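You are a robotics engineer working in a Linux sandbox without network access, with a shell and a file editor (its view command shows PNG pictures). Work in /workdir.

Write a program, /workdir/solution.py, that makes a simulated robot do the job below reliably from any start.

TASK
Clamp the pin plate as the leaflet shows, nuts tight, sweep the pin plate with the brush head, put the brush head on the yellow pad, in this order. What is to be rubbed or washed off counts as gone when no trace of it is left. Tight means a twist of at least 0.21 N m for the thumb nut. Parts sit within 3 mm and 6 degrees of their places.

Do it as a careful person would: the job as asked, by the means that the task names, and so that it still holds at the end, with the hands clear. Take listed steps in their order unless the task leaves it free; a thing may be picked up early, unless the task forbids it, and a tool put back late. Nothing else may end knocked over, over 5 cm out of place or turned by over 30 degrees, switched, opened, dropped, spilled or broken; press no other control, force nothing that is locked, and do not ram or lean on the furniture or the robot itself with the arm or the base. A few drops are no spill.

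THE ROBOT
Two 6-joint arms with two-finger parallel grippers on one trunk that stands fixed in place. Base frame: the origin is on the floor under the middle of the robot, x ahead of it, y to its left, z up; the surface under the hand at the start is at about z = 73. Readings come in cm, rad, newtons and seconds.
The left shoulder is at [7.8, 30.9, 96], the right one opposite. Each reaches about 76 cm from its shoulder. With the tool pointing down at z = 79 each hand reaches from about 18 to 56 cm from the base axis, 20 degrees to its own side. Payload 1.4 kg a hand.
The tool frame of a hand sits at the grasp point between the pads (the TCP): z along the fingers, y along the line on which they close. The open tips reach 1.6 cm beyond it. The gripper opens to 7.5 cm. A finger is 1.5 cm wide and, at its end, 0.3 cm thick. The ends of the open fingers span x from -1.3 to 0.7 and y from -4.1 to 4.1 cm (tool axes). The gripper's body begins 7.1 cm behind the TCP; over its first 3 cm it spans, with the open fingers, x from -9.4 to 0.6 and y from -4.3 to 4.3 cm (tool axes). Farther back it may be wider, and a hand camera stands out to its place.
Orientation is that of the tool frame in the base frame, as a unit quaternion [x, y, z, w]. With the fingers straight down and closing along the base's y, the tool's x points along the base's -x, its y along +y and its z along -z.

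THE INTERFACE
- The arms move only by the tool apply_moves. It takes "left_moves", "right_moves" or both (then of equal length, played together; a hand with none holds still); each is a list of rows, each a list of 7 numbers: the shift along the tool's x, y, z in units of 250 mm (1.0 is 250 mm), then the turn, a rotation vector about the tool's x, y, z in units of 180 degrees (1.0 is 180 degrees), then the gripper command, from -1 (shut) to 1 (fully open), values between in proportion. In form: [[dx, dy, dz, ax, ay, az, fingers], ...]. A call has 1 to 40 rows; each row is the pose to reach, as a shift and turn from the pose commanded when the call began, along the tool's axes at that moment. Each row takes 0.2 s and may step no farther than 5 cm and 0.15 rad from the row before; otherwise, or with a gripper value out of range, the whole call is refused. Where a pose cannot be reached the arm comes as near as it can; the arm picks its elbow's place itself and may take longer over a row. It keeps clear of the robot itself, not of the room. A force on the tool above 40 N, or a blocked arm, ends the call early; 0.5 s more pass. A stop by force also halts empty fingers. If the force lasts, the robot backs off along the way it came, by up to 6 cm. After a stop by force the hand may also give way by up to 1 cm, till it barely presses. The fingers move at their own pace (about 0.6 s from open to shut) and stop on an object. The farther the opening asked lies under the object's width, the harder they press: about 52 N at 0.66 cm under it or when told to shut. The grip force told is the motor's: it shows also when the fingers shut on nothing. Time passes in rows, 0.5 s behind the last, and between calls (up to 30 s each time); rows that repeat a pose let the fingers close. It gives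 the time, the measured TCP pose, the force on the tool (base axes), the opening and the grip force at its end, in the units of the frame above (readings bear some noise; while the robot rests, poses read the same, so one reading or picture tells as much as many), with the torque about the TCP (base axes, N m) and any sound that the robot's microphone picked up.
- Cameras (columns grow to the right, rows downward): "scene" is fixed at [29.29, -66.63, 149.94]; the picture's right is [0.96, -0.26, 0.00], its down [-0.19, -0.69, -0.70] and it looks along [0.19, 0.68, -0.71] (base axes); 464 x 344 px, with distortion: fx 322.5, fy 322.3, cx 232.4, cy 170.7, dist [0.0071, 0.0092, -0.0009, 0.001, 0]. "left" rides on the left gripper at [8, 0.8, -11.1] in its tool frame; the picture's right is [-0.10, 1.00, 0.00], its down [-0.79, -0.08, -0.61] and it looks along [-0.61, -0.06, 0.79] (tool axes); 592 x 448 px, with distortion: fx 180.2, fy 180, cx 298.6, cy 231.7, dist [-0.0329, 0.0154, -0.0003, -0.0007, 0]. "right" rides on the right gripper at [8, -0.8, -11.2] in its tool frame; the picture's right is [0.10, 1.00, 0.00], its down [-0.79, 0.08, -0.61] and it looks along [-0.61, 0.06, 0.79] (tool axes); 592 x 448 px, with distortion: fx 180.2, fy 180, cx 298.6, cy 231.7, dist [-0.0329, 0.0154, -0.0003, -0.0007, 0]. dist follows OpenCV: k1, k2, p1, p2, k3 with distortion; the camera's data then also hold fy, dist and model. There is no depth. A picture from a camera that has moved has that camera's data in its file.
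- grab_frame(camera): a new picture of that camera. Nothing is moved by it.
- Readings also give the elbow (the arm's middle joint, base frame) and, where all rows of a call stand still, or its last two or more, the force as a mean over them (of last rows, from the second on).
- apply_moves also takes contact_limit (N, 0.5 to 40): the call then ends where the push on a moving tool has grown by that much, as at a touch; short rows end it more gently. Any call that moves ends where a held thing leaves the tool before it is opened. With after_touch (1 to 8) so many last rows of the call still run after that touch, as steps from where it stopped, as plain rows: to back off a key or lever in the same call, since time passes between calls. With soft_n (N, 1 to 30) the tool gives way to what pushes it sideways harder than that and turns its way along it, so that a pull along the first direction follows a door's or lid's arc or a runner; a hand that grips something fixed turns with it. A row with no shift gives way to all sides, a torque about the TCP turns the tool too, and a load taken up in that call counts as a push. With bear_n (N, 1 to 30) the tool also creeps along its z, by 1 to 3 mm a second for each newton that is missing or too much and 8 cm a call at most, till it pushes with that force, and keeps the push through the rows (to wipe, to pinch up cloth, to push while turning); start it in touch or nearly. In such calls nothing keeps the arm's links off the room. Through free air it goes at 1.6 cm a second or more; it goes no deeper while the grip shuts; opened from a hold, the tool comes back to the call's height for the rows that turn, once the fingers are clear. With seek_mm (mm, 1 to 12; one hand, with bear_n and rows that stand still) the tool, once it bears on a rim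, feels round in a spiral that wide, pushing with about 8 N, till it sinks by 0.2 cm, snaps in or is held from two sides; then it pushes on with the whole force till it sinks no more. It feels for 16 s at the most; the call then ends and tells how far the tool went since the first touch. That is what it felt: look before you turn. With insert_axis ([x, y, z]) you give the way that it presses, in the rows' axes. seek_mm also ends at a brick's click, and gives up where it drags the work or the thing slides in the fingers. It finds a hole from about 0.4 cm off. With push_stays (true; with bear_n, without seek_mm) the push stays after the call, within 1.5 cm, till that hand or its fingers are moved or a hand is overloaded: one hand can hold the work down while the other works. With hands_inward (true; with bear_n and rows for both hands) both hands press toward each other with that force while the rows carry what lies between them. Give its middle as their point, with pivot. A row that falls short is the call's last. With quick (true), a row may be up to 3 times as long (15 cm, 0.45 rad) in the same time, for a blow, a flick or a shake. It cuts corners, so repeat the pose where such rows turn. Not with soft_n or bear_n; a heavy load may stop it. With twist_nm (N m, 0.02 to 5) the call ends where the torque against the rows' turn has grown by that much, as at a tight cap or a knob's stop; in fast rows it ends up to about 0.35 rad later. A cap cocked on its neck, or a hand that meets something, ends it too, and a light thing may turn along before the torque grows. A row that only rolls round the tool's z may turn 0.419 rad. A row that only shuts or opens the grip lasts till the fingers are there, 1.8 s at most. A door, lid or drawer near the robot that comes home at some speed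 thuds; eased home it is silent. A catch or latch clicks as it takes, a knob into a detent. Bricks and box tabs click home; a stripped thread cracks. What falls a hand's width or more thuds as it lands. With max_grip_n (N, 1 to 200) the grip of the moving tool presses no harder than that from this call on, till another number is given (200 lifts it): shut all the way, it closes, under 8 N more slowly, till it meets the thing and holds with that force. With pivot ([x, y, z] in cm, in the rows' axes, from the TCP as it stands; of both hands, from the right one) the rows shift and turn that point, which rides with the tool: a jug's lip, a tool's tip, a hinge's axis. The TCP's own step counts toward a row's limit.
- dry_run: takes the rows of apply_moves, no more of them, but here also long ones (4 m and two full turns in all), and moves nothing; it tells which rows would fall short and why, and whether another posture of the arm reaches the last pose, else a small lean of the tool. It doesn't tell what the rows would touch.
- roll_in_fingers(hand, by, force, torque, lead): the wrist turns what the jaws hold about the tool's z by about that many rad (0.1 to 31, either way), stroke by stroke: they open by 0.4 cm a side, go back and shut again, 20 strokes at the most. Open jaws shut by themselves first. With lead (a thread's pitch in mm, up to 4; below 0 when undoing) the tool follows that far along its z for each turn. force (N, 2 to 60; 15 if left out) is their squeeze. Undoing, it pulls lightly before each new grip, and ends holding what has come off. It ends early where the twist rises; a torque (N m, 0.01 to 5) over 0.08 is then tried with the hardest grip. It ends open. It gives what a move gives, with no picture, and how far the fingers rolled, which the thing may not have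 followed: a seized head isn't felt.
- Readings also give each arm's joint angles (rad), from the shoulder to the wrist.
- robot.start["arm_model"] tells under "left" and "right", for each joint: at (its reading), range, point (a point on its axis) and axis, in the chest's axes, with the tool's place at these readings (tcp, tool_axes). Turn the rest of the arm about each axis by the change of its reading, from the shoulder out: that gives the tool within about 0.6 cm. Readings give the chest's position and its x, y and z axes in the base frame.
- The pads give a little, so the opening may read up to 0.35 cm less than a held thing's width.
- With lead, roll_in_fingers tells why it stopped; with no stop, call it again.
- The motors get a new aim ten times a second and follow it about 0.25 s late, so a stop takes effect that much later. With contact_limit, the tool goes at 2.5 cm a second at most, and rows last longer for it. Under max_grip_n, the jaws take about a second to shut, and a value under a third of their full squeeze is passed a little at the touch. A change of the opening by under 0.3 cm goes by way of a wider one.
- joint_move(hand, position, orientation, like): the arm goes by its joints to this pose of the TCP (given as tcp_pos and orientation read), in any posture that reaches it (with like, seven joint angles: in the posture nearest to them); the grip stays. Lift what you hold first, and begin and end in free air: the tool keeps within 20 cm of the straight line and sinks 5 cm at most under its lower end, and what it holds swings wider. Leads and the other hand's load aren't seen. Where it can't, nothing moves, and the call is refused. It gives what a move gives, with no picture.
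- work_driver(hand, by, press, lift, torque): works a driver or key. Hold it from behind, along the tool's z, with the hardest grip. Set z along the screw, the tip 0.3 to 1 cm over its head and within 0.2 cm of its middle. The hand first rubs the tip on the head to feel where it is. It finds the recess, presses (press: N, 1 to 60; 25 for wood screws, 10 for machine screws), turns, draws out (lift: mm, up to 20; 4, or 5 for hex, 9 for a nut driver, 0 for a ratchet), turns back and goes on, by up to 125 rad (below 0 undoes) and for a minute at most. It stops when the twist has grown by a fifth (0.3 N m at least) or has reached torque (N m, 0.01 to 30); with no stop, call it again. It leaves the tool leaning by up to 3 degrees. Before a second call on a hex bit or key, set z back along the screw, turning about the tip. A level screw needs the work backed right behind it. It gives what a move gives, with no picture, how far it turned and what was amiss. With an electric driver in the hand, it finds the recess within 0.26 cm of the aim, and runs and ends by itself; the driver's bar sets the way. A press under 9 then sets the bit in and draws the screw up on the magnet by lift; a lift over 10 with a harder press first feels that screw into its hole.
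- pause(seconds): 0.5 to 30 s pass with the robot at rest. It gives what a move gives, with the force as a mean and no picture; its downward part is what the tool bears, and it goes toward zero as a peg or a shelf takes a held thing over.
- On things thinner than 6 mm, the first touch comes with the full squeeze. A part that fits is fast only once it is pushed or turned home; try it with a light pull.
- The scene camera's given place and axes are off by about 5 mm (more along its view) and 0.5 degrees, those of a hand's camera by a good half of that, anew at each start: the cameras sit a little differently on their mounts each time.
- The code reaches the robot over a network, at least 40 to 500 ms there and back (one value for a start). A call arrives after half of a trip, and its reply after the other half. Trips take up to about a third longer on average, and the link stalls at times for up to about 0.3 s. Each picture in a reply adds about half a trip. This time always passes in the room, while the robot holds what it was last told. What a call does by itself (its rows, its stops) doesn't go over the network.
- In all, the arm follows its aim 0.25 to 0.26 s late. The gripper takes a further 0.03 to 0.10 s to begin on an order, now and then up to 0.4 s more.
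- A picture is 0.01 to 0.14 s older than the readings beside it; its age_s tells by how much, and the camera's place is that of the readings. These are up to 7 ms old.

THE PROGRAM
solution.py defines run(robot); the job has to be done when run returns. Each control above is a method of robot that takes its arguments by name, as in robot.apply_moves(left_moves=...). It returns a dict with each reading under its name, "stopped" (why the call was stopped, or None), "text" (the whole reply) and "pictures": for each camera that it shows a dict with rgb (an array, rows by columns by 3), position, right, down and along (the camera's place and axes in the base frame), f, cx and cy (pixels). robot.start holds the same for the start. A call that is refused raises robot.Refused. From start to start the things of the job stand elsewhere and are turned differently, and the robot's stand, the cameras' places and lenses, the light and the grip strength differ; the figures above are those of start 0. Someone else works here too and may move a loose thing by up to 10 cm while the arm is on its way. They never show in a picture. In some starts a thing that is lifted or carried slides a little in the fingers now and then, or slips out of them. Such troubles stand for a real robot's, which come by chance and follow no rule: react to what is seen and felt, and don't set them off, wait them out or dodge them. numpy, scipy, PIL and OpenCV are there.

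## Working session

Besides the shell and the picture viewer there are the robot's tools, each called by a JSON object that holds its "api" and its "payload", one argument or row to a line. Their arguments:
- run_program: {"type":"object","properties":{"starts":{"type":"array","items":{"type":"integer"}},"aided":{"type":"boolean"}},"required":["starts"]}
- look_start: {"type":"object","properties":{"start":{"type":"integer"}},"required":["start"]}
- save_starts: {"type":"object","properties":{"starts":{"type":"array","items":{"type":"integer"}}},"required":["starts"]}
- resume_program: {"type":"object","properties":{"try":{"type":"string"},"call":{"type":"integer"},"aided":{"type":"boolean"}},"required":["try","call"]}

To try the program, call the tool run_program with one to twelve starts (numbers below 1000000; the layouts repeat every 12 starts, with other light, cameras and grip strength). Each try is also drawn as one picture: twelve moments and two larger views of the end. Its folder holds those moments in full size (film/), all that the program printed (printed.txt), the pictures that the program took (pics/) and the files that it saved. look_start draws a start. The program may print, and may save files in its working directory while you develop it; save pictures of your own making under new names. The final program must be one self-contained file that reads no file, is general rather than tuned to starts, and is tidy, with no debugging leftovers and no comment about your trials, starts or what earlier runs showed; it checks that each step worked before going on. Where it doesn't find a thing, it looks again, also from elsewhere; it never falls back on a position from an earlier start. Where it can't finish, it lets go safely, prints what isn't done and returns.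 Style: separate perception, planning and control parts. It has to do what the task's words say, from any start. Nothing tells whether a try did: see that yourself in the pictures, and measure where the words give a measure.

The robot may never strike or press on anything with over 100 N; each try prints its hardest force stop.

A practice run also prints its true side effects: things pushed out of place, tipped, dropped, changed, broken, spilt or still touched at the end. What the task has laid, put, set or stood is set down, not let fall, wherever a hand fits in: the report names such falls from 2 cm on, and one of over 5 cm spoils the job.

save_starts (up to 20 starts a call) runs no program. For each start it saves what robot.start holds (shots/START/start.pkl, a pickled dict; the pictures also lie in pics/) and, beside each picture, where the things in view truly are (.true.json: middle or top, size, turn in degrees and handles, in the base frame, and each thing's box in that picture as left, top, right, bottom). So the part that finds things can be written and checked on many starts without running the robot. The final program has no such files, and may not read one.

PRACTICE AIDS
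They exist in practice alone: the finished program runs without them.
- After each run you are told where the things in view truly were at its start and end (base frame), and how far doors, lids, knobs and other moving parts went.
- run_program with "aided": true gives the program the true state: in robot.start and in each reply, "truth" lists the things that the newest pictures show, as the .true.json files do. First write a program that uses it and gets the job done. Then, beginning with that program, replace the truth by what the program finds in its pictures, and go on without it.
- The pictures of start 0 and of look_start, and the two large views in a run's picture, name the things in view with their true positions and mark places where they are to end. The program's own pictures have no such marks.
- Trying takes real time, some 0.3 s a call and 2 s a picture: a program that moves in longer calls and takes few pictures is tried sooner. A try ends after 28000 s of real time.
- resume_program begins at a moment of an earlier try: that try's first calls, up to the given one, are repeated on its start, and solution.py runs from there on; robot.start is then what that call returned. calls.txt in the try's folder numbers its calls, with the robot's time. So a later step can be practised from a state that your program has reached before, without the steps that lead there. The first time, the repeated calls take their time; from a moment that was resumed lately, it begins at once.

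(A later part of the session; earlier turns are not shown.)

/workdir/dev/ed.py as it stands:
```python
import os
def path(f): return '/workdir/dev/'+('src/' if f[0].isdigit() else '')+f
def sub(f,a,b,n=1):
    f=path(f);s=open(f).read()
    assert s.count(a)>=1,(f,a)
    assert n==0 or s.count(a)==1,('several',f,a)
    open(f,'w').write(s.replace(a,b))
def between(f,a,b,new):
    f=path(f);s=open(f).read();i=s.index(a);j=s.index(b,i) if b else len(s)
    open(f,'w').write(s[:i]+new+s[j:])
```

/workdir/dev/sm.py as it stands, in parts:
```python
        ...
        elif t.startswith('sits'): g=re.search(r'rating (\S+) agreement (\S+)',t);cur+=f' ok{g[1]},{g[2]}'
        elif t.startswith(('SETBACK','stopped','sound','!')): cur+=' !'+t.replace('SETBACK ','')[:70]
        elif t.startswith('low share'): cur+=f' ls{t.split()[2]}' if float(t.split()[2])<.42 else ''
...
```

{"api": "run_program", "payload": {
  "starts": [49,53,55,57,58,59,51,54],
  "aided": true
}}

```text
start 49: the program ran to its end; ended at 725 s after 322 calls; force stops 0; side effects: none; picture: runs/028_start49/film.png
truly, at the start (base frame, cm): locating pin middle [55.9, 36.9, 75.6], turned -157.0 degrees; locating pin middle [59.8, 28.4, 75.6], turned -164.0 degrees; rest button middle [51.2, 38.4, 75.0], turned -34.0 degrees; rest button middle [50.0, 34.6, 75.0], turned 38.0 degrees; stop pin middle [41.2, 47.5, 73.9], turned 2.0 degrees; stop pin middle [59.6, 24.1, 75.7], turned 114.0 degrees; pin plate middle [56.5, -24.8, 74.7], turned -90.0 degrees; heel post middle [64.8, -13.2, 75.5], turned 7.0 degrees; buffer sleeve middle [64.7, -5.2, 74.3], turned -165.0 degrees; strap clamp middle [43.1, -20.4, 74.4], turned 90.0 degrees; thick washer middle [37.4, -19.0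, 74.8], turned -90.0 degrees; heel post middle [49.0, -24.0, 76.4], turned -90.0 degrees; buffer sleeve middle [56.3, -41.5, 73.8], turned -177.0 degrees; strap clamp middle [66.7, -25.4, 73.6], turned 75.0 degrees; thick washer middle [37.4, -24.5, 74.8], turned -90.0 degrees; thumb nut middle [37.4, -30.0, 74.6], turned -90.0 degrees
truly, at the end (base frame, cm): stop pin middle [51.2, -0.8, 77.5], turned -153.0 degrees; stop pin middle [51.2, 4.8, 77.5], turned 90.0 degrees; pin plate middle [47.3, 1.9, 78.9], turned -90.0 degrees; heel post middle [47.3, 15.4, 78.1], turned 61.0 degrees; buffer sleeve middle [47.4, 12.2, 78.1], turned -174.0 degrees; strap clamp middle [47.3, -8.8, 80.4], turned -90.0 degrees; thick washer middle [37.4, -19.0, 74.8], turned -90.0 degrees; heel post middle [47.3, -11.4, 78.1], turned 0.0 degrees; buffer sleeve middle [47.4, -8.2, 78.1], turned 53.0 degrees; strap clamp middle [66.7, -25.4, 73.6], turned 75.0 degrees; thick washer middle [37.4, -24.5, 74.8], turned -90.0 degrees; thumb nut middle [37.4, -30.0, 74.6], turned -90.0 degrees; thumb nut middle [37.4, -36.2, 74.6], turned -90.0 degrees; brush head middle [66.1, 1.4, 76.4], turned -87.0 degrees; yellow pad top [56.3, 36.5, 73.8], turned -90.0 degrees; lens case middle [44.1, -54.7, 74.5], turned -90.0 degrees
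Setback: the fingers do not get around the buffer sleeve.
Setback: no strap clamp was found that a hand can take.
Setback: no strap clamp was found that a hand can take.
elf.fetch([goal for goal in goals if not goal.part])
  File "solution.py", line 2587, in fetch
    describe(action)  #D
    ~~~~~~~~^^^^^^^^
  File "solution.py", line 2688, in describe
    if CTX['noplan']>2: raise KeyboardInterrupt
                        ^^^^^^^^^^^^^^^^^^^^^^^
KeyboardInterrupt

start 53: the program ran to its end; ended at 1463 s after 683 calls; force stops 1, the hardest at 41 N; side effects: none; picture: runs/028_start53/film.png
truly, at the start (base frame, cm): locating pin middle [52.2, 29.3, 74.5], turned 93.0 degrees; locating pin middle [48.5, 20.4, 75.6], turned -111.0 degrees; rest button middle [65.0, 19.9, 74.2], turned -45.0 degrees; rest button middle [59.1, 15.7, 75.0], turned 88.0 degrees; stop pin middle [59.3, 7.0, 75.7], turned -1.0 degrees; stop pin middle [64.8, 5.4, 74.9], turned -14.0 degrees; pin plate middle [56.5, -24.8, 74.7], turned -90.0 degrees; heel post middle [49.0, -19.0, 76.4], turned -90.0 degrees; buffer sleeve middle [47.7, -32.6, 75.1], turned -132.0 degrees; strap clamp middle [43.1, -20.4, 74.4], turned 90.0 degrees; thick washer middle [37.4, -19.0, 74.8], turned -90.0 degrees; heel post middle [50.0, -29.2, 74.9], turned 177.0 degrees; buffer sleeve middle [58.3, -35.3, 75.1], turned 13.0 degrees; strap clamp middle [64.0, -34.2, 73.6], turned -93.0 degrees; thick washer middle [37.4, -24.5, 74.8], turned -90.0 degrees; thumb nut middle [37.4, -30.0, 74.6], turned -90.0 degrees
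truly, at the end (base frame, cm): stop pin middle [52.4, -1.0, 77.5], turned 19.0 degrees; stop pin middle [52.1, 4.6, 77.5], turned -18.0 degrees; pin plate middle [48.4, 1.6, 78.9], turned -86.0 degrees; heel post middle [49.3, -11.9, 78.1], turned -11.0 degrees; strap clamp middle [49.2, -9.3, 80.4], turned -86.0 degrees; thick washer middle [46.3, -8.2, 77.3], turned -33.0 degrees; heel post middle [47.5, 14.9, 78.1], turned -78.0 degrees; buffer sleeve middle [47.8, 11.7, 78.1], turned 152.0 degrees; strap clamp middle [47.6, 12.3, 80.4], turned 90.0 degrees; thick washer middle [44.4, -8.6, 77.0], turned 176.0 degrees; thumb nut middle [37.5, -30.0, 74.6], turned -90.0 degrees; thumb nut middle [37.5, -36.2, 74.6], turned -90.0 degrees; brush head middle [38.9, 49.9, 74.9], turned -154.0 degrees; yellow pad top [56.3, 36.5, 73.8], turned -90.0 degrees; slotted fixture table middle [48.4, 1.5, 78.5], turned -86.0 degrees; fixture kit board middle [44.9, 2.0, 74.0], turned -90.0 degrees
Setback: something has moved.
Setback: something has moved.
Setback: something has moved.
Setback: the right hand was stopped on its way.
Setback: the thick washer is not in its place.
Setback: the thick washer is not in its place.
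Setback: the fingers did not shut on the thick washer.
Setback: no thick washer was found that a hand can take.
Setback: no thick washer was found that a hand can take.
Setback: something has moved.
Setback: something has moved.
Setback: the right hand was stopped on its way.
Setback: the thick washer slipped out of the fingers.
Setback: something has moved.
Setback: something has moved.
Setback: something has moved.
Setback: the fingers did not shut on the thick washer.
Setback: the fingers do not get around the thick washer.
elf.fetch([goal for goal in goals if not goal.part])
  File "solution.py", line 2587, in fetch
    describe(action)  #D
    ~~~~~~~~^^^^^^^^
  File "solution.py", line 2688, in describe
    if CTX['noplan']>2: raise KeyboardInterrupt
                        ^^^^^^^^^^^^^^^^^^^^^^^
KeyboardInterrupt

start 55: the program ran to its end; ended at 612 s after 277 calls; force stops 19, the hardest at 65 N; side effects: none; picture: runs/028_start55/film.png
truly, at the start (base frame, cm): locating pin middle [27.6, -3.4, 74.8], turned -57.0 degrees; locating pin middle [49.7, 37.7, 75.6], turned -53.0 degrees; rest button middle [49.6, 32.0, 75.0], turned 121.0 degrees; rest button middle [59.2, 21.8, 75.0], turned 62.0 degrees; stop pin middle [41.8, 38.6, 75.7], turned -14.0 degrees; stop pin middle [55.2, 32.6, 75.7], turned 143.0 degrees; pin plate middle [56.5, -29.8, 74.7], turned -90.0 degrees; heel post middle [66.1, -16.4, 75.5], turned -165.0 degrees; buffer sleeve middle [50.4, -31.7, 75.1], turned -113.0 degrees; strap clamp middle [43.1, -25.4, 74.4], turned 90.0 degrees; thick washer middle [37.4, -24.0, 74.8], turned -90.0 degrees; heel post middle [60.1, -6.1, 76.3], turned -129.0 degrees; buffer sleeve middle [63.0, -27.7, 74.3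], turned -151.0 degrees; strap clamp middle [61.3, -16.3, 74.2], turned 90.0 degrees; thick washer middle [37.4, -29.5, 74.8], turned -90.0 degrees; thumb nut middle [37.4, -35.0, 74.6], turned -90.0 degrees
truly, at the end (base frame, cm): locating pin middle [51.1, -14.5, 77.4], turned -81.0 degrees; locating pin middle [47.1, -3.2, 77.4], turned -151.0 degrees; rest button middle [50.1, -3.0, 76.8], turned 104.0 degrees; rest button middle [48.2, -14.8, 76.8], turned 38.0 degrees; stop pin middle [52.8, -5.7, 77.5], turned -51.0 degrees; stop pin middle [53.3, -11.3, 77.5], turned 107.0 degrees; pin plate middle [49.1, -8.9, 78.9], turned -85.0 degrees; heel post middle [50.4, -22.2, 78.1], turned -105.0 degrees; buffer sleeve middle [50.1, -19.0, 78.1], turned 33.0 degrees; strap clamp middle [50.1, -19.6, 80.4], turned -85.0 degrees; thick washer middle [37.4, -25.7, 74.8], turned -90.0 degrees; heel post middle [47.9, 4.5, 78.1], turned -88.0 degrees; buffer sleeve middle [48.2, 1.3, 78.1], turned -77.0 degrees; strap clamp middle [61.7, -17.3, 74.1], turned 90.0 degrees; thick washer middle [37.4, -31.2, 74.8], turned -90.0 degrees; thumb nut middle [37.4, -36.7, 74.6], turned -90.0 degrees
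Setback: the right hand was stopped on its way.
Setback: the right hand was stopped on its way.
Setback: the right hand was stopped on its way.
Setback: the right hand was stopped on its way.
Setback: the right hand was stopped on its way.
Setback: the right hand was stopped on its way.
Setback: the right hand was stopped on its way.
Setback: the right hand was stopped on its way.
Setback: the right hand was stopped on its way.
Setback: the right hand was stopped on its way.
Setback: the right hand was stopped on its way.
Setback: the right hand was stopped on its way.
Setback: the right hand was stopped on its way.
Setback: the right hand was stopped on its way.
Setback: the right hand was stopped on its way.
Setback: the right hand was stopped on its way.
Setback: the right hand was stopped on its way.
Setback: the right hand was stopped on its way.
Setback: the right hand was stopped on its way.
Setback: the right hand was stopped on its way.
Not done: fit the strap clamps; fit the thick washers; fit the thumb nuts; tighten the thumb nuts; sweep the pin plate; put the brush head on the pad.

start 57: the program ran to its end; ended at 1329 s after 617 calls; force stops 0; side effects: none; picture: runs/028_start57/film.png
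truly, at the start (base frame, cm): locating pin middle [50.6, 38.7, 75.6], turned 128.0 degrees; locating pin middle [59.1, 18.3, 75.6], turned -39.0 degrees; rest button middle [64.9, 10.7, 74.2], turned -11.0 degrees; rest button middle [54.3, 40.0, 75.0], turned 86.0 degrees; stop pin middle [44.4, 43.3, 75.7], turned 134.0 degrees; stop pin middle [61.6, 34.2, 74.9], turned -2.0 degrees; pin plate middle [56.5, -24.8, 74.7], turned -90.0 degrees; heel post middle [66.7, 7.1, 75.5], turned -89.0 degrees; buffer sleeve middle [58.0, -9.7, 75.1], turned -164.0 degrees; strap clamp middle [43.1, -20.4, 74.4], turned 90.0 degrees; thick washer middle [37.4, -19.0, 74.8], turned -90.0 degrees; heel post middle [60.4, -4.9, 76.3], turned -48.0 degrees; buffer sleeve middle [65.0, -19.2, 74.3], turned 178.0 degrees; strap clamp middle [43.1, -33.1, 74.4], turned -90.0 degrees; thick washer middle [37.4, -24.5, 74.8], turned -90.0 degrees; thumb nut middle [37.4, -30.0, 74.6], turned -90.0 degrees
truly, at the end (base frame, cm): stop pin middle [51.2, 4.8, 77.5], turned 88.0 degrees; stop pin middle [51.2, -0.8, 77.5], turned -40.0 degrees; pin plate middle [47.3, 2.1, 78.9], turned -90.0 degrees; strap clamp middle [47.3, 12.8, 80.4], turned 90.0 degrees; thick washer middle [47.3, -8.1, 81.2], turned -81.0 degrees; heel post middle [47.3, -11.4, 78.1], turned -18.0 degrees; buffer sleeve middle [47.4, -8.1, 78.1], turned -99.0 degrees; strap clamp middle [47.3, -8.8, 80.4], turned -90.0 degrees; thumb nut middle [47.3, -8.2, 82.3], turned -96.0 degrees; thumb nut middle [47.3, 12.2, 82.3], turned 75.0 degrees; brush head middle [56.2, 36.5, 78.3], turned -6.0 degrees; yellow pad top [56.3, 36.5, 73.8], turned -90.0 degrees; lens case middle [44.1, -54.7, 74.5], turned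 -90.0 degrees
Setback: the right hand was stopped on its way.
Setback: the thumb nut slipped out of the fingers.
Done: the plate is clamped and swept, and the brush head is on the pad.

start 58: the program ran to its end; ended at 1334 s after 607 calls; force stops 0; side effects: none; picture: runs/028_start58/film.png
truly, at the start (base frame, cm): locating pin middle [54.5, 24.5, 75.6], turned -85.0 degrees; locating pin middle [50.3, 30.7, 75.6], turned 149.0 degrees; rest button middle [62.6, 26.0, 74.2], turned 120.0 degrees; rest button middle [51.3, 42.0, 75.0], turned 167.0 degrees; stop pin middle [44.6, 42.4, 75.7], turned -132.0 degrees; stop pin middle [52.8, 35.1, 75.7], turned 123.0 degrees; pin plate middle [56.5, -24.8, 74.7], turned -90.0 degrees; heel post middle [61.7, -0.7, 75.5], turned 88.0 degrees; buffer sleeve middle [48.1, -33.0, 75.1], turned -24.0 degrees; strap clamp middle [43.1, -20.4, 74.4], turned 90.0 degrees; thick washer middle [37.4, -19.0, 74.8], turned -90.0 degrees; heel post middle [48.7, -29.0, 74.9], turned -3.0 degrees; buffer sleeve middle [60.1, -36.2, 75.1], turned 126.0 degrees; strap clamp middle [43.1, -33.1, 74.4], turned -90.0 degrees; thick washer middle [37.4, -24.5, 74.8], turned -90.0 degrees; thumb nut middle [37.4, -30.0, 74.6], turned -90.0 degrees
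truly, at the end (base frame, cm): stop pin middle [51.2, 4.8, 77.5], turned 179.0 degrees; stop pin middle [51.3, -0.8, 77.5], turned 81.0 degrees; pin plate middle [47.4, 2.1, 78.9], turned -90.0 degrees; heel post middle [47.3, -11.4, 78.1], turned 96.0 degrees; buffer sleeve middle [47.3, -8.2, 78.1], turned 56.0 degrees; strap clamp middle [47.3, 12.8, 80.4], turned 90.0 degrees; thick washer middle [47.3, -8.2, 81.2], turned -78.0 degrees; strap clamp middle [47.3, -8.8, 80.4], turned -89.0 degrees; thumb nut middle [47.3, -8.2, 82.3], turned -101.0 degrees; thumb nut middle [47.3, 12.2, 82.3], turned -165.0 degrees; brush head middle [56.1, 36.6, 78.3], turned 1.0 degrees; yellow pad top [56.3, 36.5, 73.8], turned -90.0 degrees; lens case middle [44.1, -54.7, 74.5], turned -90.0 degrees
Done: the plate is clamped and swept, and the brush head is on the pad.

start 59: the program ran to its end; ended at 1534 s after 720 calls; force stops 0; side effects: none; picture: runs/028_start59/film.png
truly, at the start (base frame, cm): locating pin middle [52.5, 35.7, 74.5], turned -93.0 degrees; locating pin middle [59.6, 10.8, 75.6], turned -42.0 degrees; rest button middle [64.4, 31.7, 74.2], turned -87.0 degrees; rest button middle [54.0, 47.3, 74.2], turned -105.0 degrees; stop pin middle [41.1, 43.7, 75.7], turned -16.0 degrees; stop pin middle [51.3, 31.3, 75.7], turned -18.0 degrees; pin plate middle [56.5, -24.8, 74.7], turned -90.0 degrees; heel post middle [65.4, 5.3, 75.5], turned 86.0 degrees; buffer sleeve middle [66.0, -14.0, 74.3], turned -103.0 degrees; strap clamp middle [43.1, -20.4, 74.4], turned 90.0 degrees; thick washer middle [37.4, -19.0, 74.8], turned -90.0 degrees; heel post middle [66.1, -26.7, 75.5], turned 124.0 degrees; buffer sleeve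 middle [54.3, -37.7, 75.1], turned 66.0 degrees; strap clamp middle [43.1, -33.1, 74.4], turned -90.0 degrees; thick washer middle [37.4, -24.5, 74.8], turned -90.0 degrees; thumb nut middle [37.4, -30.0, 74.6], turned -90.0 degrees
truly, at the end (base frame, cm): stop pin middle [51.2, 4.9, 77.5], turned -66.0 degrees; stop pin middle [51.3, -0.8, 77.5], turned -55.0 degrees; pin plate middle [47.4, 2.1, 78.9], turned -90.0 degrees; thick washer middle [47.3, -8.1, 81.2], turned -126.0 degrees; heel post middle [47.3, -11.3, 78.1], turned -163.0 degrees; buffer sleeve middle [47.3, -8.2, 78.1], turned 153.0 degrees; strap clamp middle [47.4, -8.8, 80.4], turned -90.0 degrees; thumb nut middle [47.3, -8.2, 82.3], turned -78.0 degrees; brush head middle [56.3, 36.1, 78.3], turned 176.0 degrees; yellow pad top [56.3, 36.5, 73.8], turned -90.0 degrees; lens case middle [44.1, -54.7, 74.5], turned -90.0 degrees
Setback: something has moved.
Setback: something has moved.
Done: the plate is clamped and swept, and the brush head is on the pad.

start 51: the program ran to its end; ended at 1869 s after 765 calls; force stops 0; side effects: none; picture: runs/028_start51/film.png
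truly, at the start (base frame, cm): locating pin middle [54.0, 32.9, 75.6], turned 38.0 degrees; locating pin middle [58.5, 31.7, 75.6], turned -172.0 degrees; rest button middle [44.3, 42.4, 74.2], turned -36.0 degrees; rest button middle [66.3, 17.7, 73.7], turned -81.0 degrees; stop pin middle [50.7, 21.3, 75.7], turned -61.0 degrees; stop pin middle [57.4, 28.2, 75.7], turned -147.0 degrees; pin plate middle [56.5, -29.8, 74.7], turned -90.0 degrees; heel post middle [58.3, -14.6, 76.3], turned 126.0 degrees; buffer sleeve middle [49.0, -35.0, 75.1], turned -90.0 degrees; strap clamp middle [43.1, -25.4, 74.4], turned 90.0 degrees; thick washer middle [37.4, -24.0, 74.8], turned -90.0 degrees; heel post middle [63.5, -14.6, 75.5], turned 65.0 degrees; buffer sleeve middle [66.2, -27.2, 74.3], turned -147.0 degrees; strap clamp middle [50.0, -41.7, 74.4], turned 72.0 degrees; thick washer middle [37.4, -29.5, 74.8], turned -90.0 degrees; thumb nut middle [37.4, -35.0, 74.6], turned -90.0 degrees
truly, at the end (base frame, cm): locating pin middle [45.8, 2.9, 77.4], turned 11.0 degrees; stop pin middle [51.2, -0.1, 77.5], turned -86.0 degrees; stop pin middle [51.2, -5.8, 77.5], turned -172.0 degrees; pin plate middle [47.3, -2.9, 78.9], turned 90.0 degrees; heel post middle [47.3, -16.3, 78.1], turned -166.0 degrees; buffer sleeve middle [47.3, -13.2, 78.1], turned -8.0 degrees; strap clamp middle [47.4, 7.8, 80.4], turned 90.0 degrees; thick washer middle [47.4, 7.3, 81.2], turned -67.0 degrees; heel post middle [47.3, 10.4, 78.1], turned 123.0 degrees; strap clamp middle [47.3, -13.7, 80.4], turned -90.0 degrees; thick washer middle [47.4, -13.1, 81.2], turned -72.0 degrees; thumb nut middle [47.3, -13.2, 82.3], turned -108.0 degrees; thumb nut middle [47.3, 7.2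, 82.3], turned -77.0 degrees; brush head middle [56.1, 31.5, 78.3], turned 2.0 degrees; yellow pad top [56.3, 31.5, 73.8], turned -90.0 degrees; lens case middle [44.1, -59.7, 74.5], turned -90.0 degrees
Setback: the rest button lies otherwise than it seemed.
Setback: something has moved.
Setback: something has moved.
Done: the plate is clamped and swept, and the brush head is on the pad.

start 54: the program ran to its end; ended at 424 s after 180 calls; force stops 0; side effects: none; picture: runs/028_start54/film.png
truly, at the start (base frame, cm): locating pin middle [45.0, 36.4, 75.6], turned 109.0 degrees; locating pin middle [55.2, 44.5, 74.8], turned -80.0 degrees; rest button middle [58.0, 34.6, 75.0], turned -71.0 degrees; rest button middle [32.6, 40.0, 74.2], turned 106.0 degrees; stop pin middle [64.5, 24.1, 74.0], turned 89.0 degrees; stop pin middle [53.2, 19.4, 75.7], turned -59.0 degrees; pin plate middle [56.5, -29.8, 74.7], turned -90.0 degrees; heel post middle [66.3, -26.1, 75.5], turned -35.0 degrees; buffer sleeve middle [65.0, -20.6, 74.3], turned -16.0 degrees; strap clamp middle [43.1, -25.4, 74.4], turned 90.0 degrees; thick washer middle [37.4, -24.0, 74.8], turned -90.0 degrees; heel post middle [59.1, -15.8, 76.3], turned 167.0 degrees; buffer sleeve middle [64.5, -15.3, 74.3], turned -78.0 degrees; strap clamp middle [50.8, -44.7, 74.4], turned 160.0 degrees; thick washer middle [37.4, -29.5, 74.8], turned -90.0 degrees; thumb nut middle [37.4, -35.0, 74.6], turned -90.0 degrees
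truly, at the end (base frame, cm): locating pin middle [45.8, 2.9, 77.4], turned 13.0 degrees; locating pin middle [48.8, -8.8, 77.4], turned -133.0 degrees; rest button middle [45.8, -8.8, 76.8], turned -121.0 degrees; rest button middle [48.8, 2.8, 76.8], turned -41.0 degrees; stop pin middle [68.4, 17.1, 74.0], turned -69.0 degrees; stop pin middle [51.2, -0.2, 77.5], turned -74.0 degrees; pin plate middle [56.5, -29.8, 74.7], turned -90.0 degrees; heel post middle [66.3, -26.1, 75.5], turned -35.0 degrees; buffer sleeve middle [65.0, -20.6, 74.3], turned -16.0 degrees; strap clamp middle [43.1, -25.4, 74.4], turned 90.0 degrees; thick washer middle [37.4, -24.0, 74.8], turned -90.0 degrees; heel post middle [59.1, -15.8, 76.3], turned 167.0 degrees; buffer sleeve middle [64.5, -15.3, 74.3], turned -78.0 degrees; strap clamp middle [50.8, -44.7, 74.4], turned 160.0 degrees; thick washer middle [37.4, -29.5, 74.8], turned -90.0 degrees; thumb nut middle [37.4, -35.0, 74.6], turned -90.0 degrees
Setback: something has moved.
Setback: no stop pin was found that a hand can take.
Setback: no stop pin was found that a hand can take.
elf.fetch([goal for goal in goals if not goal.part])
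  File "solution.py", line 2587, in fetch
    describe(action)  #D
    ~~~~~~~~^^^^^^^^
  File "solution.py", line 2688, in describe
    if CTX['noplan']>2: raise KeyboardInterrupt
                        ^^^^^^^^^^^^^^^^^^^^^^^
KeyboardInterrupt
```

```bash
cd /workdir/dev; pkill -f 'seq 1 200'; awk '/^Mem/{if($3>m)m=$3}END{print "peak used",m}' /tmp/ps.log; sed -n '57,70p' /tmp/ps.log; python sm.py 028_start58 028_start57 | cut -c1-420
```

```text
peak used 2665
15:20:18
Mem:            3984        1073        2577          13         558        2910
  RSS %CPU CMD
20932  0.3 /process_api --firecracker-init --addr 0.0.0.0:2024 --max-ws-buffer-size 32768 
# 028_start58
 !!surveyed {}
30 p15 button l (4,40) 5>5 |1v d1/0 L0.03 ok0.56,0.60
44 p19 button l (15,24) 25>25 |1v d0/0 L0.14 ok0.48,0.69
60 p23 pin l (3,29) 5>5 |1v d0/0 L0.01 ok0.50,0.57
74 p27 pin l (7,22) 20>20 |1v d0/0 L0.11 ok0.47,0.57
91 p31 pin l (-3,40) 10>10 |1v d1/0 L0.04 ok0.79,0.67
105 p35 pin l (5,33) 20>20 |1v d1/0 L0.04 ok0.77,0.72
120 p39 post r (14,-3) 40>40 |1v d1/0 L0.05 ok0.56,0.61
136 p43 post r (1,-31) 33>60 |1v d0/0 L0.02 ok0.55,0.67
151 p47 sleeve r (1,-35) 5>5 |1v d0/0 L-0.09 ok0.47,0.65
166 p51 sleeve r (13,-38) 35>35 |1v d0/0 L6.32 |1v d0/0 |d4/0 L0.06 ok0.56,0.62
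190 p57 plate r (9,-27) 20>20 |1v d0/0 L-0.01 ok0.44,0.64
205 p61 clamp r (-4,-35) 0>0 |1v d0/1 L0.06 ok0.63,0.81
222 p65 clamp r (-4,-22) 0>0 STOP |1v d0/1 L0.06
236 p69 clamp l (-14,-9) 0>0 |1v d0/0 L-0.05 ok0.64,0.82
253 p73 washer r (-10,-21) 5>5 |1v d1/0 L-0.05 ok0.64,0.45
270 p77 washer r (-10,-26) 30>30 |1v d1/0 L-0.12 ok0.51,0.55
284 p81 nut r (-10,-32) 5>5 |1v d0/0 L0.02 ok0.77,0.42
301 p85 nut r (18,-26) 30>30 |1v d0/0 L0.04 ok0.71,0.44
320 p89 == TIGHTEN left 32 !!h0.55 at [ 0. 10.2 9.8] tilt 0 | err mm [ 0. 0. -2.] true tilt 0 !!h0.40 at [ 0. 10.2 9.6] tilt 0 | err mm [ 0. 0. -3.5] true tilt 0 !!h0.30 at [ 0. 10.2 9.6] tilt 0 | err mm [ 0. 0. -3.5] true tilt 0 !!h0.40 at [ 0. 10.2 9.6] tilt 0 | err mm [ 0. 0. -1.5] true tilt 0 !!h0.30 at [ 0. 10.2 9.6] tilt 0 | err mm [ 0. 0. -1.5] true tilt 0 !!h0.25 at [ 0. 10.2 9.5] tilt 0 | err mm [ 0. 0. -1.]
416 p101 == TIGHTEN right 32 !!h0.50 at [ 0. -10.2 9.8] tilt 0 | err mm [ 0. 0. -2.5] true tilt 0 !!h0.45 at [ 0. -10.2 9.7] tilt 0 | err mm [ 0. 0. -3.] true tilt 0 !!h0.35 at [ 0. -10.2 9.6] tilt 0 | err mm [ 0. 0. -3.] true tilt 0 !!h0.30 at [ 0. -10.2 9.6] tilt 0 | err mm [ 0. 0. -2.5] true tilt 0 !!h0.15 at [ 0. -10.2 9.4] tilt 0 | err mm [ 0. 0. -3.] true tilt 0 !!h0.10 at [ 0. -10.2 9.4] tilt 0 | err mm [ 0. 0
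529 p114 == TIGHTEN left 32 !!h0.00 at [ 0. 10.2 9.2] tilt 0 | err mm [ 0. 0. -0.5] true tilt 0 !!tight [0.24 0.35 0.36] idle 0.04
537 p115 head l (12,30) 20>20 |1v d1/5 !!dust 0.15 change 0.45 |1v d3/1 |d3/5 !!dust 0.12 change 0.04 |1v d4/3 |d3/4 !!dust 0.12 change 0.03
599 p129 head l (0,10) 20>20 |1v d1/1 L0.04 ok0.67,0.50
607 p131 == END t=1334 real=2768
# 028_start57
 !!surveyed {}
30 p15 button l (7,38) 5>5 |1v d3/0 |d4/0 L0.27 R0.14 ok0.55,0.52
51 p20 button l (18,9) 35>35 |1v d2/0 |d2/0 L0.05 ok0.53,0.64
68 p25 pin l (3,37) 0>0 |1v d1/0 L0.02 ok0.52,0.39
82 p29 pin l (12,16) 20>20 |1v d2/0 |d1/0 L0.02 ok0.47,0.56
100 p34 pin l (-3,41) 10>10 |1v d0/0 L-0.04 ok0.79,0.56
115 p38 pin l (14,32) 20>20 ls0.29 ls0.25 ls0.28 |1v d4/0 |d4/0 L0.03 ok0.77,0.62
135 p45 post r (13,-7) 30>30 |1v d1/0 L1.24 |1v d0/0 |d1/0 L0.01 ok0.69,0.90
163 p51 post l (19,5) 40>40 |1v d2/0 |d3/0 L0.02 ok0.64,0.83
183 p56 sleeve r (18,-21) 30>30 |1v d0/0 L0.01 ok0.40,0.62
200 p60 sleeve r (11,-12) 35>35 ls0.26 ls0.25 ls0.27 |1v d1/0 L-0.03 ok0.56,0.64
217 p66 plate r (9,-27) 20>20 |1v d0/0 L0.02 ok0.48,0.66
234 p70 clamp r (-4,-35) 0>0 |1v d0/1 L0.06 ok0.63,0.91
251 p74 clamp r (-4,-22) 0>0 STOP |1v d0/1 L-0.07
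265 p78 clamp l (-13,-9) 0>0 |1v d2/0 |d2/2 L0.05 ok0.63,0.79
285 p83 washer r (-10,-21) 5>5 |1v d0/0 L-0.14 ok0.65,0.52
301 p87 washer r (-10,-26) 30>30 |1v d0/0 L1.68 |1v d0/0 |d2/0 L-0.05 ok0.52,0.64
323 p93 nut r (-10,-32) 5>5 |1v d1/0 L-0.08 ok0.78,0.43
338 p97 nut r (11,-41) 30>30 !stopped: stopped in row 8 (right hand): the held thing left the tool;  !the right hand was stopped on its way !!sought ['thumb nut'] [ 14.2 -24.7 5.3] {} !the thumb nut slipped out of the fingers
354 p102 nut r (12,-39) 30>30 |1v d1/0 L-0.01 ok0.70,0.46
373 p106 == TIGHTEN left 32 !!h0.70 at [ 0. 10.2 10. ] tilt 0 !!h0.50 at [ 0. 10.2 9.8] tilt 0 !!h0.45 at [ 0. 10.2 9.7] tilt 0 !!h0.35 at [ 0. 10.2 9.6] tilt 0 !!h0.20 at [ 0. 10.2 9.4] tilt 0 !!h0.20 at [ 0. 10.2 9.4] tilt 0 !!h0.15 at [ 0. 10.2 9.4] tilt 0 !!h0.10 at [ 0. 10.2 9.4] tilt 0 !!h0.05 at [ 0. 10.2 9.3] tilt 0 !!h0.00 at [ 0. 10.2 9.2] tilt 0 !!h0.00 at [ 0. 10.2 9.2] tilt 0 !!tight [0.1 0.12 0.1 0.15 0
453 p117 == TIGHTEN right 32 !!h0.45 at [ 0. -10.2 9.7] tilt 0 | err mm [ 0. 0. -3.] true tilt 0 !!h0.45 at [ 0. -10.2 9.7] tilt 0 | err mm [ 0. 0. -3.] true tilt 0 !!h0.40 at [ 0. -10.2 9.6] tilt 0 | err mm [ 0. 0. -2.5] true tilt 0 !!h0.30 at [ 0. -10.2 9.6] tilt 0 | err mm [ 0. 0. -2.5] true tilt 0 !!h0.20 at [ 0. -10.2 9.4] tilt 0 | err mm [ 0. 0. -2.5] true tilt 0 !!h0.15 at [ 0. -10.2 9.4] tilt 0 | err mm [ 0. 
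547 p129 == TIGHTEN left 32 !!h0.00 at [ 0. 10.2 9.2] tilt 0 !!tight [0.21 0.44 0.47] idle 0.05
555 p130 head l (7,28) 20>20 |1v d1/1 !!dust 0.13 change 0.46 |1v d1/1 !!dust 0.14 change 0.02 |1v d0/0 !!dust 0.14 change 0.02
609 p142 head l (0,10) 20>20 |1v d0/0 L0.17 ok0.63,0.37
617 p144 == END t=1329 real=2839
```

View /workdir/runs/028_start58/film.png

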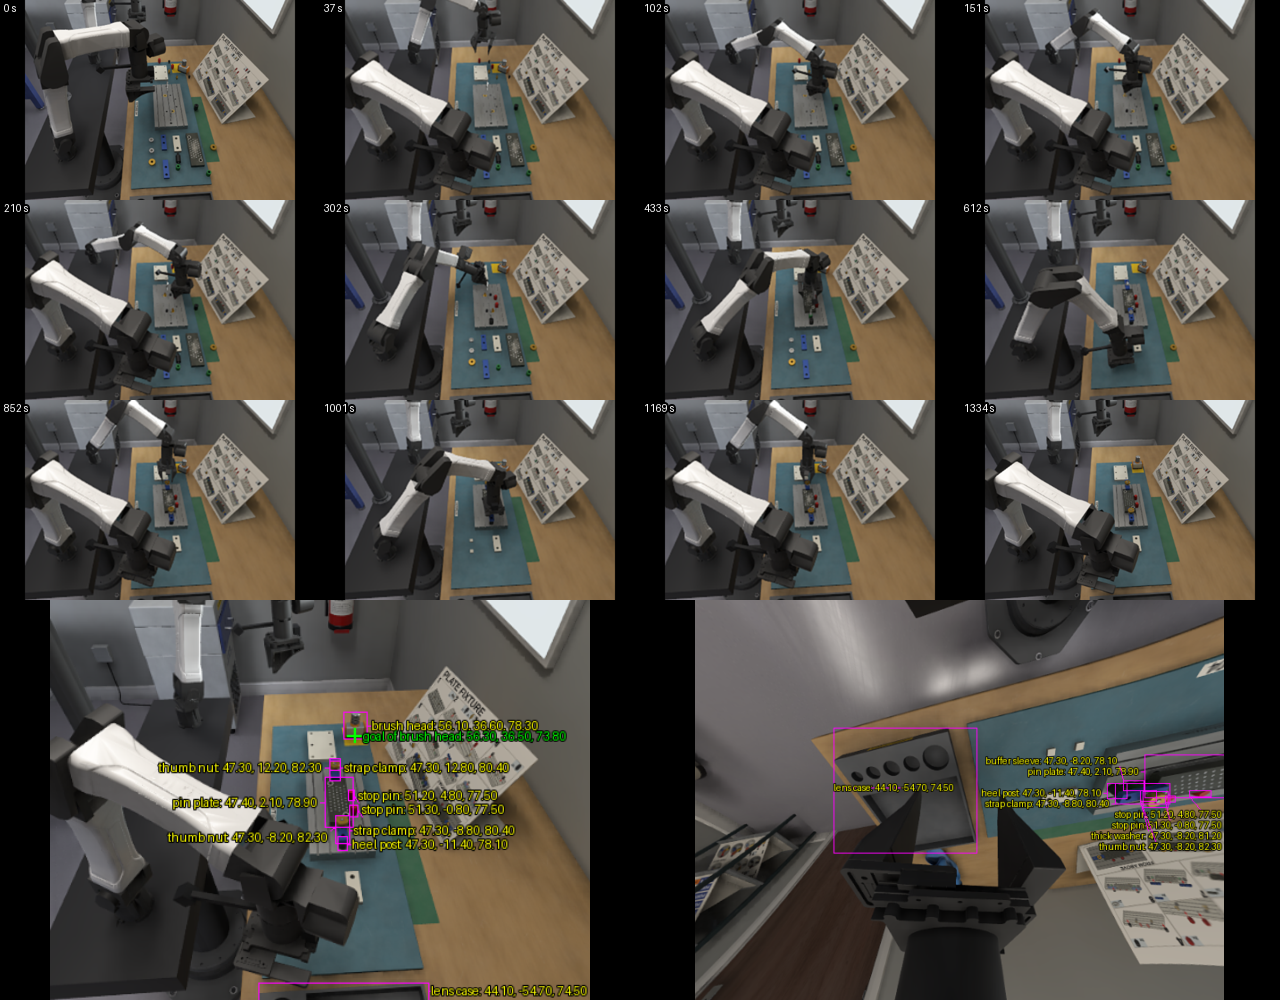

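```bash
cd /workdir/dev; python - <<'E'
from ed import *
sub('sm.py',"        elif t.startswith(('SETBACK'","        elif t.startswith('!h'): cur+=' '+t.split()[0][2:]\n        elif t.startswith('!tight'): cur+=' '+t[-48:]\n        elif t.startswith(('SETBACK'")
E
python sm.py 028_start55 028_start53 | cut -c1-520
```

```text
# 028_start55
 !!surveyed {}
30 p15 button l (2,35) 10>10 |1v d1/0 L1.19 |1v d0/0 |d2/0 L0.34 R0.04 ok0.58,0.35
54 p21 button l (12,25) 25>25 |1v d1/0 L0.00 ok0.47,0.58
71 p25 pin r (-20,0) 5>5 |1v d0/0 L0.01 ok0.53,0.59
89 p29 pin l (2,41) 5>5 |1v d1/0 L-0.07 ok0.49,0.40
104 p33 pin l (-6,42) 20>20 |1v d0/0 L0.04 ok0.78,0.63
119 p37 pin l (8,36) 30>30 |1v d1/0 L0.03 ok0.74,0.70
134 p41 post r (13,-3) 30>30 |1v d0/0 L0.96 |1v d0/0 |d0/0 L1.54 |1v d0/0 L-0.11 ok0.01,0.69
165 p48 post r (19,-13) 35>35 |1v d0/0 L0.07 ok0.69,0.85
183 p52 sleeve r (16,-25) 25>25 |1v d1/0 L6.32 |1v d1/0 |d2/0 L0.14 ok0.46,0.66
207 p58 sleeve r (3,-29) 0>0 |1v d0/0 L-0.03 ok0.41,0.83
222 p62 plate r (9,-27) 1>0 |1v d1/0 L-0.02 ok0.10,0.88
240 p66 clamp r (-4,-22) 0>0 |1v d0/0 L0.03 ok0.64,0.84
256 p70 SHOVE right strap clamp [ 14.06 -13.24 1.4 ] [ 15.72 -14.38 1.4 ] lean 25 hd 95 pit 12 jaw !stopped: stopped in row 8 (right hand): the force on the tool passed i !the right hand was stopped on its way
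257 p70 SHOVE right strap clamp [ 14.06 -13.24 1.4 ] [ 15.72 -14.38 1.4 ] lean 25 hd 95 pit 12 jaw !stopped: stopped in row 6 (right hand): the force on the tool passed i !the right hand was stopped on its way
266 p70 SHOVE right strap clamp [ 14.06 -13.24 1.4 ] [ 15.72 -14.38 1.4 ] lean 25 hd 95 pit 12 jaw !stopped: stopped in row 7 (right hand): the force on the tool passed i !the right hand was stopped on its way
267 p70 SHOVE right strap clamp [ 14.06 -13.24 1.4 ] [ 15.72 -14.38 1.4 ] lean 25 hd 95 pit 12 jaw !stopped: stopped in row 6 (right hand): the force on the tool passed i !the right hand was stopped on its way
269 p70 SHOVE right strap clamp [ 14.06 -13.24 1.4 ] [ 15.72 -14.38 1.4 ] lean 25 hd 95 pit 12 jaw !stopped: stopped in row 7 (right hand): the force on the tool passed i !the right hand was stopped on its way
272 p70 SHOVE right strap clamp [ 14.06 -13.24 1.4 ] [ 15.72 -14.38 1.4 ] lean 25 hd 95 pit 12 jaw !stopped: stopped in row 6 (right hand): the force on the tool passed i !the right hand was stopped on its way
274 p70 SHOVE right strap clamp [ 14.06 -13.24 1.4 ] [ 15.72 -14.38 1.4 ] lean 25 hd 95 pit 12 jaw !stopped: stopped in row 6 (right hand): the force on the tool passed i !the right hand was stopped on its way !stopped: stopped in row 8 (right hand): the held thing left the tool;  !the right hand was stopped on its way
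277 p70 == END t=612 real=1430
# 028_start53
 !!surveyed {}
30 p15 button l (12,14) 20>20 |1v d0/0 L0.08 ok0.35,0.41
46 p19 button l (18,18) 35>35 |1v d0/0 L1.01 |1v d0/0 |d2/0 L1.30 |1v d0/0 L-0.03 ok0.02,0.51
73 p26 pin l (1,18) 5>5 |1v d0/0 L0.00 ok0.50,0.28 ok0.45,0.32
96 p33 pin l (5,27) 0>0 STOP !!sought ['locating pin'] [ 4.9 27.3 1.5] {} !something has moved
104 p37 pin l (10,33) 5>5 STOP !!sought ['locating pin'] [ 9.7 33.1 1.5] {} !something has moved
112 p41 pin l (9,33) 5>5 STOP !!sought ['locating pin'] [ 9.2 32.9 1.5] {} !something has moved
120 p45 pin l (10,33) 5>5 STOP |1v d0/0 L-0.05
134 p49 pin r (-15,-3) 35>55 |1v d0/0 L0.05 ok0.44,0.72
150 p53 pin l (12,5) 30>30 |1v d1/0 L0.10 ok0.74,0.59
167 p57 pin l (17,3) 40>40 ls0.04 ls0.1 |1v d1/0 L0.73 R0.52 R0.55 ls0.04 ls0.05 |1v d0/0 |d9/0 L0.03 ok0.71,0.57
201 p67 post r (2,-21) 0>0 |1v d0/0 L-0.01 ok0.60,0.83
220 p71 post r (3,-31) 0>0 STOP |1v d0/0 L-0.06
234 p75 post l (-15,8) 40>50 |1v d1/0 L-0.03 ok0.54,0.69 ok0.73,0.46
259 p82 sleeve r (0,-35) 5>5 |1v d0/0 L-0.10 ok0.44,0.65
275 p86 sleeve r (11,-37) 30>30 |1v d1/0 L6.41 |1v d0/0 |d2/0 L6.61 |1v d1/0 L-0.19 ok0.53,0.60
306 p93 plate r (9,-27) 20>20 |1v d1/0 L0.02 ok0.42,0.67
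324 p97 clamp r (-4,-22) 0>0 |1v d0/0 L-0.03 ok0.64,0.79
339 p101 SHOVE right strap clamp [ 16.6 -36.28 0.6 ] [ 17.35 -36.14 0.6 ] lean 25 hd -8 pit 25 jaw  !stopped: stopped in row 8 (right hand): the held thing left the tool;  !the right hand was stopped on its way
340 p101 SHOVE right strap clamp [ 16.6 -36.28 0.6 ] [ 17.35 -36.14 0.6 ] lean 25 hd -8 pit 25 jaw  !!shoved None mm [1.4 1. 0.6] deg [ 0.7 -0.3 0.3] !!sought ['strap clamp'] [ 17.4 -36.1 0.6] {}
352 p105 clamp r (18,-36) 30>30 STOP ls0.26 ls0.26 ls0.26 ls0.22 ls0.24 ls0.21 |1v d1/0 L0.02 ls0.25 ls0.26 ls0.24
372 p115 clamp l (-15,-9) 0>0 |1v d0/1 L3.42 |1v d0/0 ls0.25 ls0.23 ls0.24 |1v d0/0 L3.38 |1v d0/0 L3.31 |1v d0/0 L3.40 |1v d0/0 L3.20 |1v d0/0 L3.48 |1v d0/0 ls0.26 ls0.26 ls0.26 |1v d0/0 L3.08 |1v d0/0 L3.55 |1v d0/0 L2.86 R2.84 |1v d0/1 L2.66 R-0.53 ok0.56,0.55
439 p134 washer r (-10,-26) 0>0 |1v d0/0 L0.94 R-0.05 ok-0.07,0.21 ok-0.79,0.17 !!sought ['thick washer'] [ 0. -10.2 8.2] {} !the thick washer is not in its place
464 p141 washer r (-10,-21) 0>0 |1v d1/0 L0.01 ok-0.19,0.19 ok-0.78,0.16 !!sought ['thick washer'] [ 0. -10.2 8.2] {} !the thick washer is not in its place
486 p148 washer r (9,-12) 17>40 !!sought ['thick washer'] [ 8.9 -12. 3.8] {} !the fingers did not shut on the thick washer
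503 p153 NO PLAN !no thick washer was found that a hand can take !!surveyed {}
562 p181 washer r (-10,-27) 0>0 !!sought ['thick washer'] [-10. -26.6 1.9] {} !something has moved
571 p185 washer r (-10,-21) 0>0 !!sought ['thick washer'] [-10. -21.1 1.9] {} !something has moved
579 p189 washer r (-10,-21) 0>0 !stopped: stopped in row 4 (right hand): the force on the tool passed i !the right hand was stopped on its way !!sought ['thick washer'] [ -9.9 -20.9 2.4] {} !the thick washer slipped out of the fingers
595 p194 washer r (-10,-26) 0>0 !!sought ['thick washer'] [-10.1 -26.5 1.9] {} !something has moved
603 p198 washer r (-10,-21) 0>0 !!sought ['thick washer'] [-10.2 -21.2 1.9] {} !something has moved
611 p202 washer r (-10,-27) 0>0 !!sought ['thick washer'] [-10.1 -26.6 1.9] {'thick washer': 1} !something has moved !!surveyed {}
648 p220 washer r (-3,-16) 45>45 !!sought ['thick washer'] [ -3.1 -15.6 4.4] {} !the fingers did not shut on the thick washer
668 p225 washer r (9,-14) 16>40 !!sought ['thick washer'] [ 9.1 -14. 3.8] {} !the fingers do not get around the thick washer
683 p230 NO PLAN !!CRASH Traceback (most recent call last):
```

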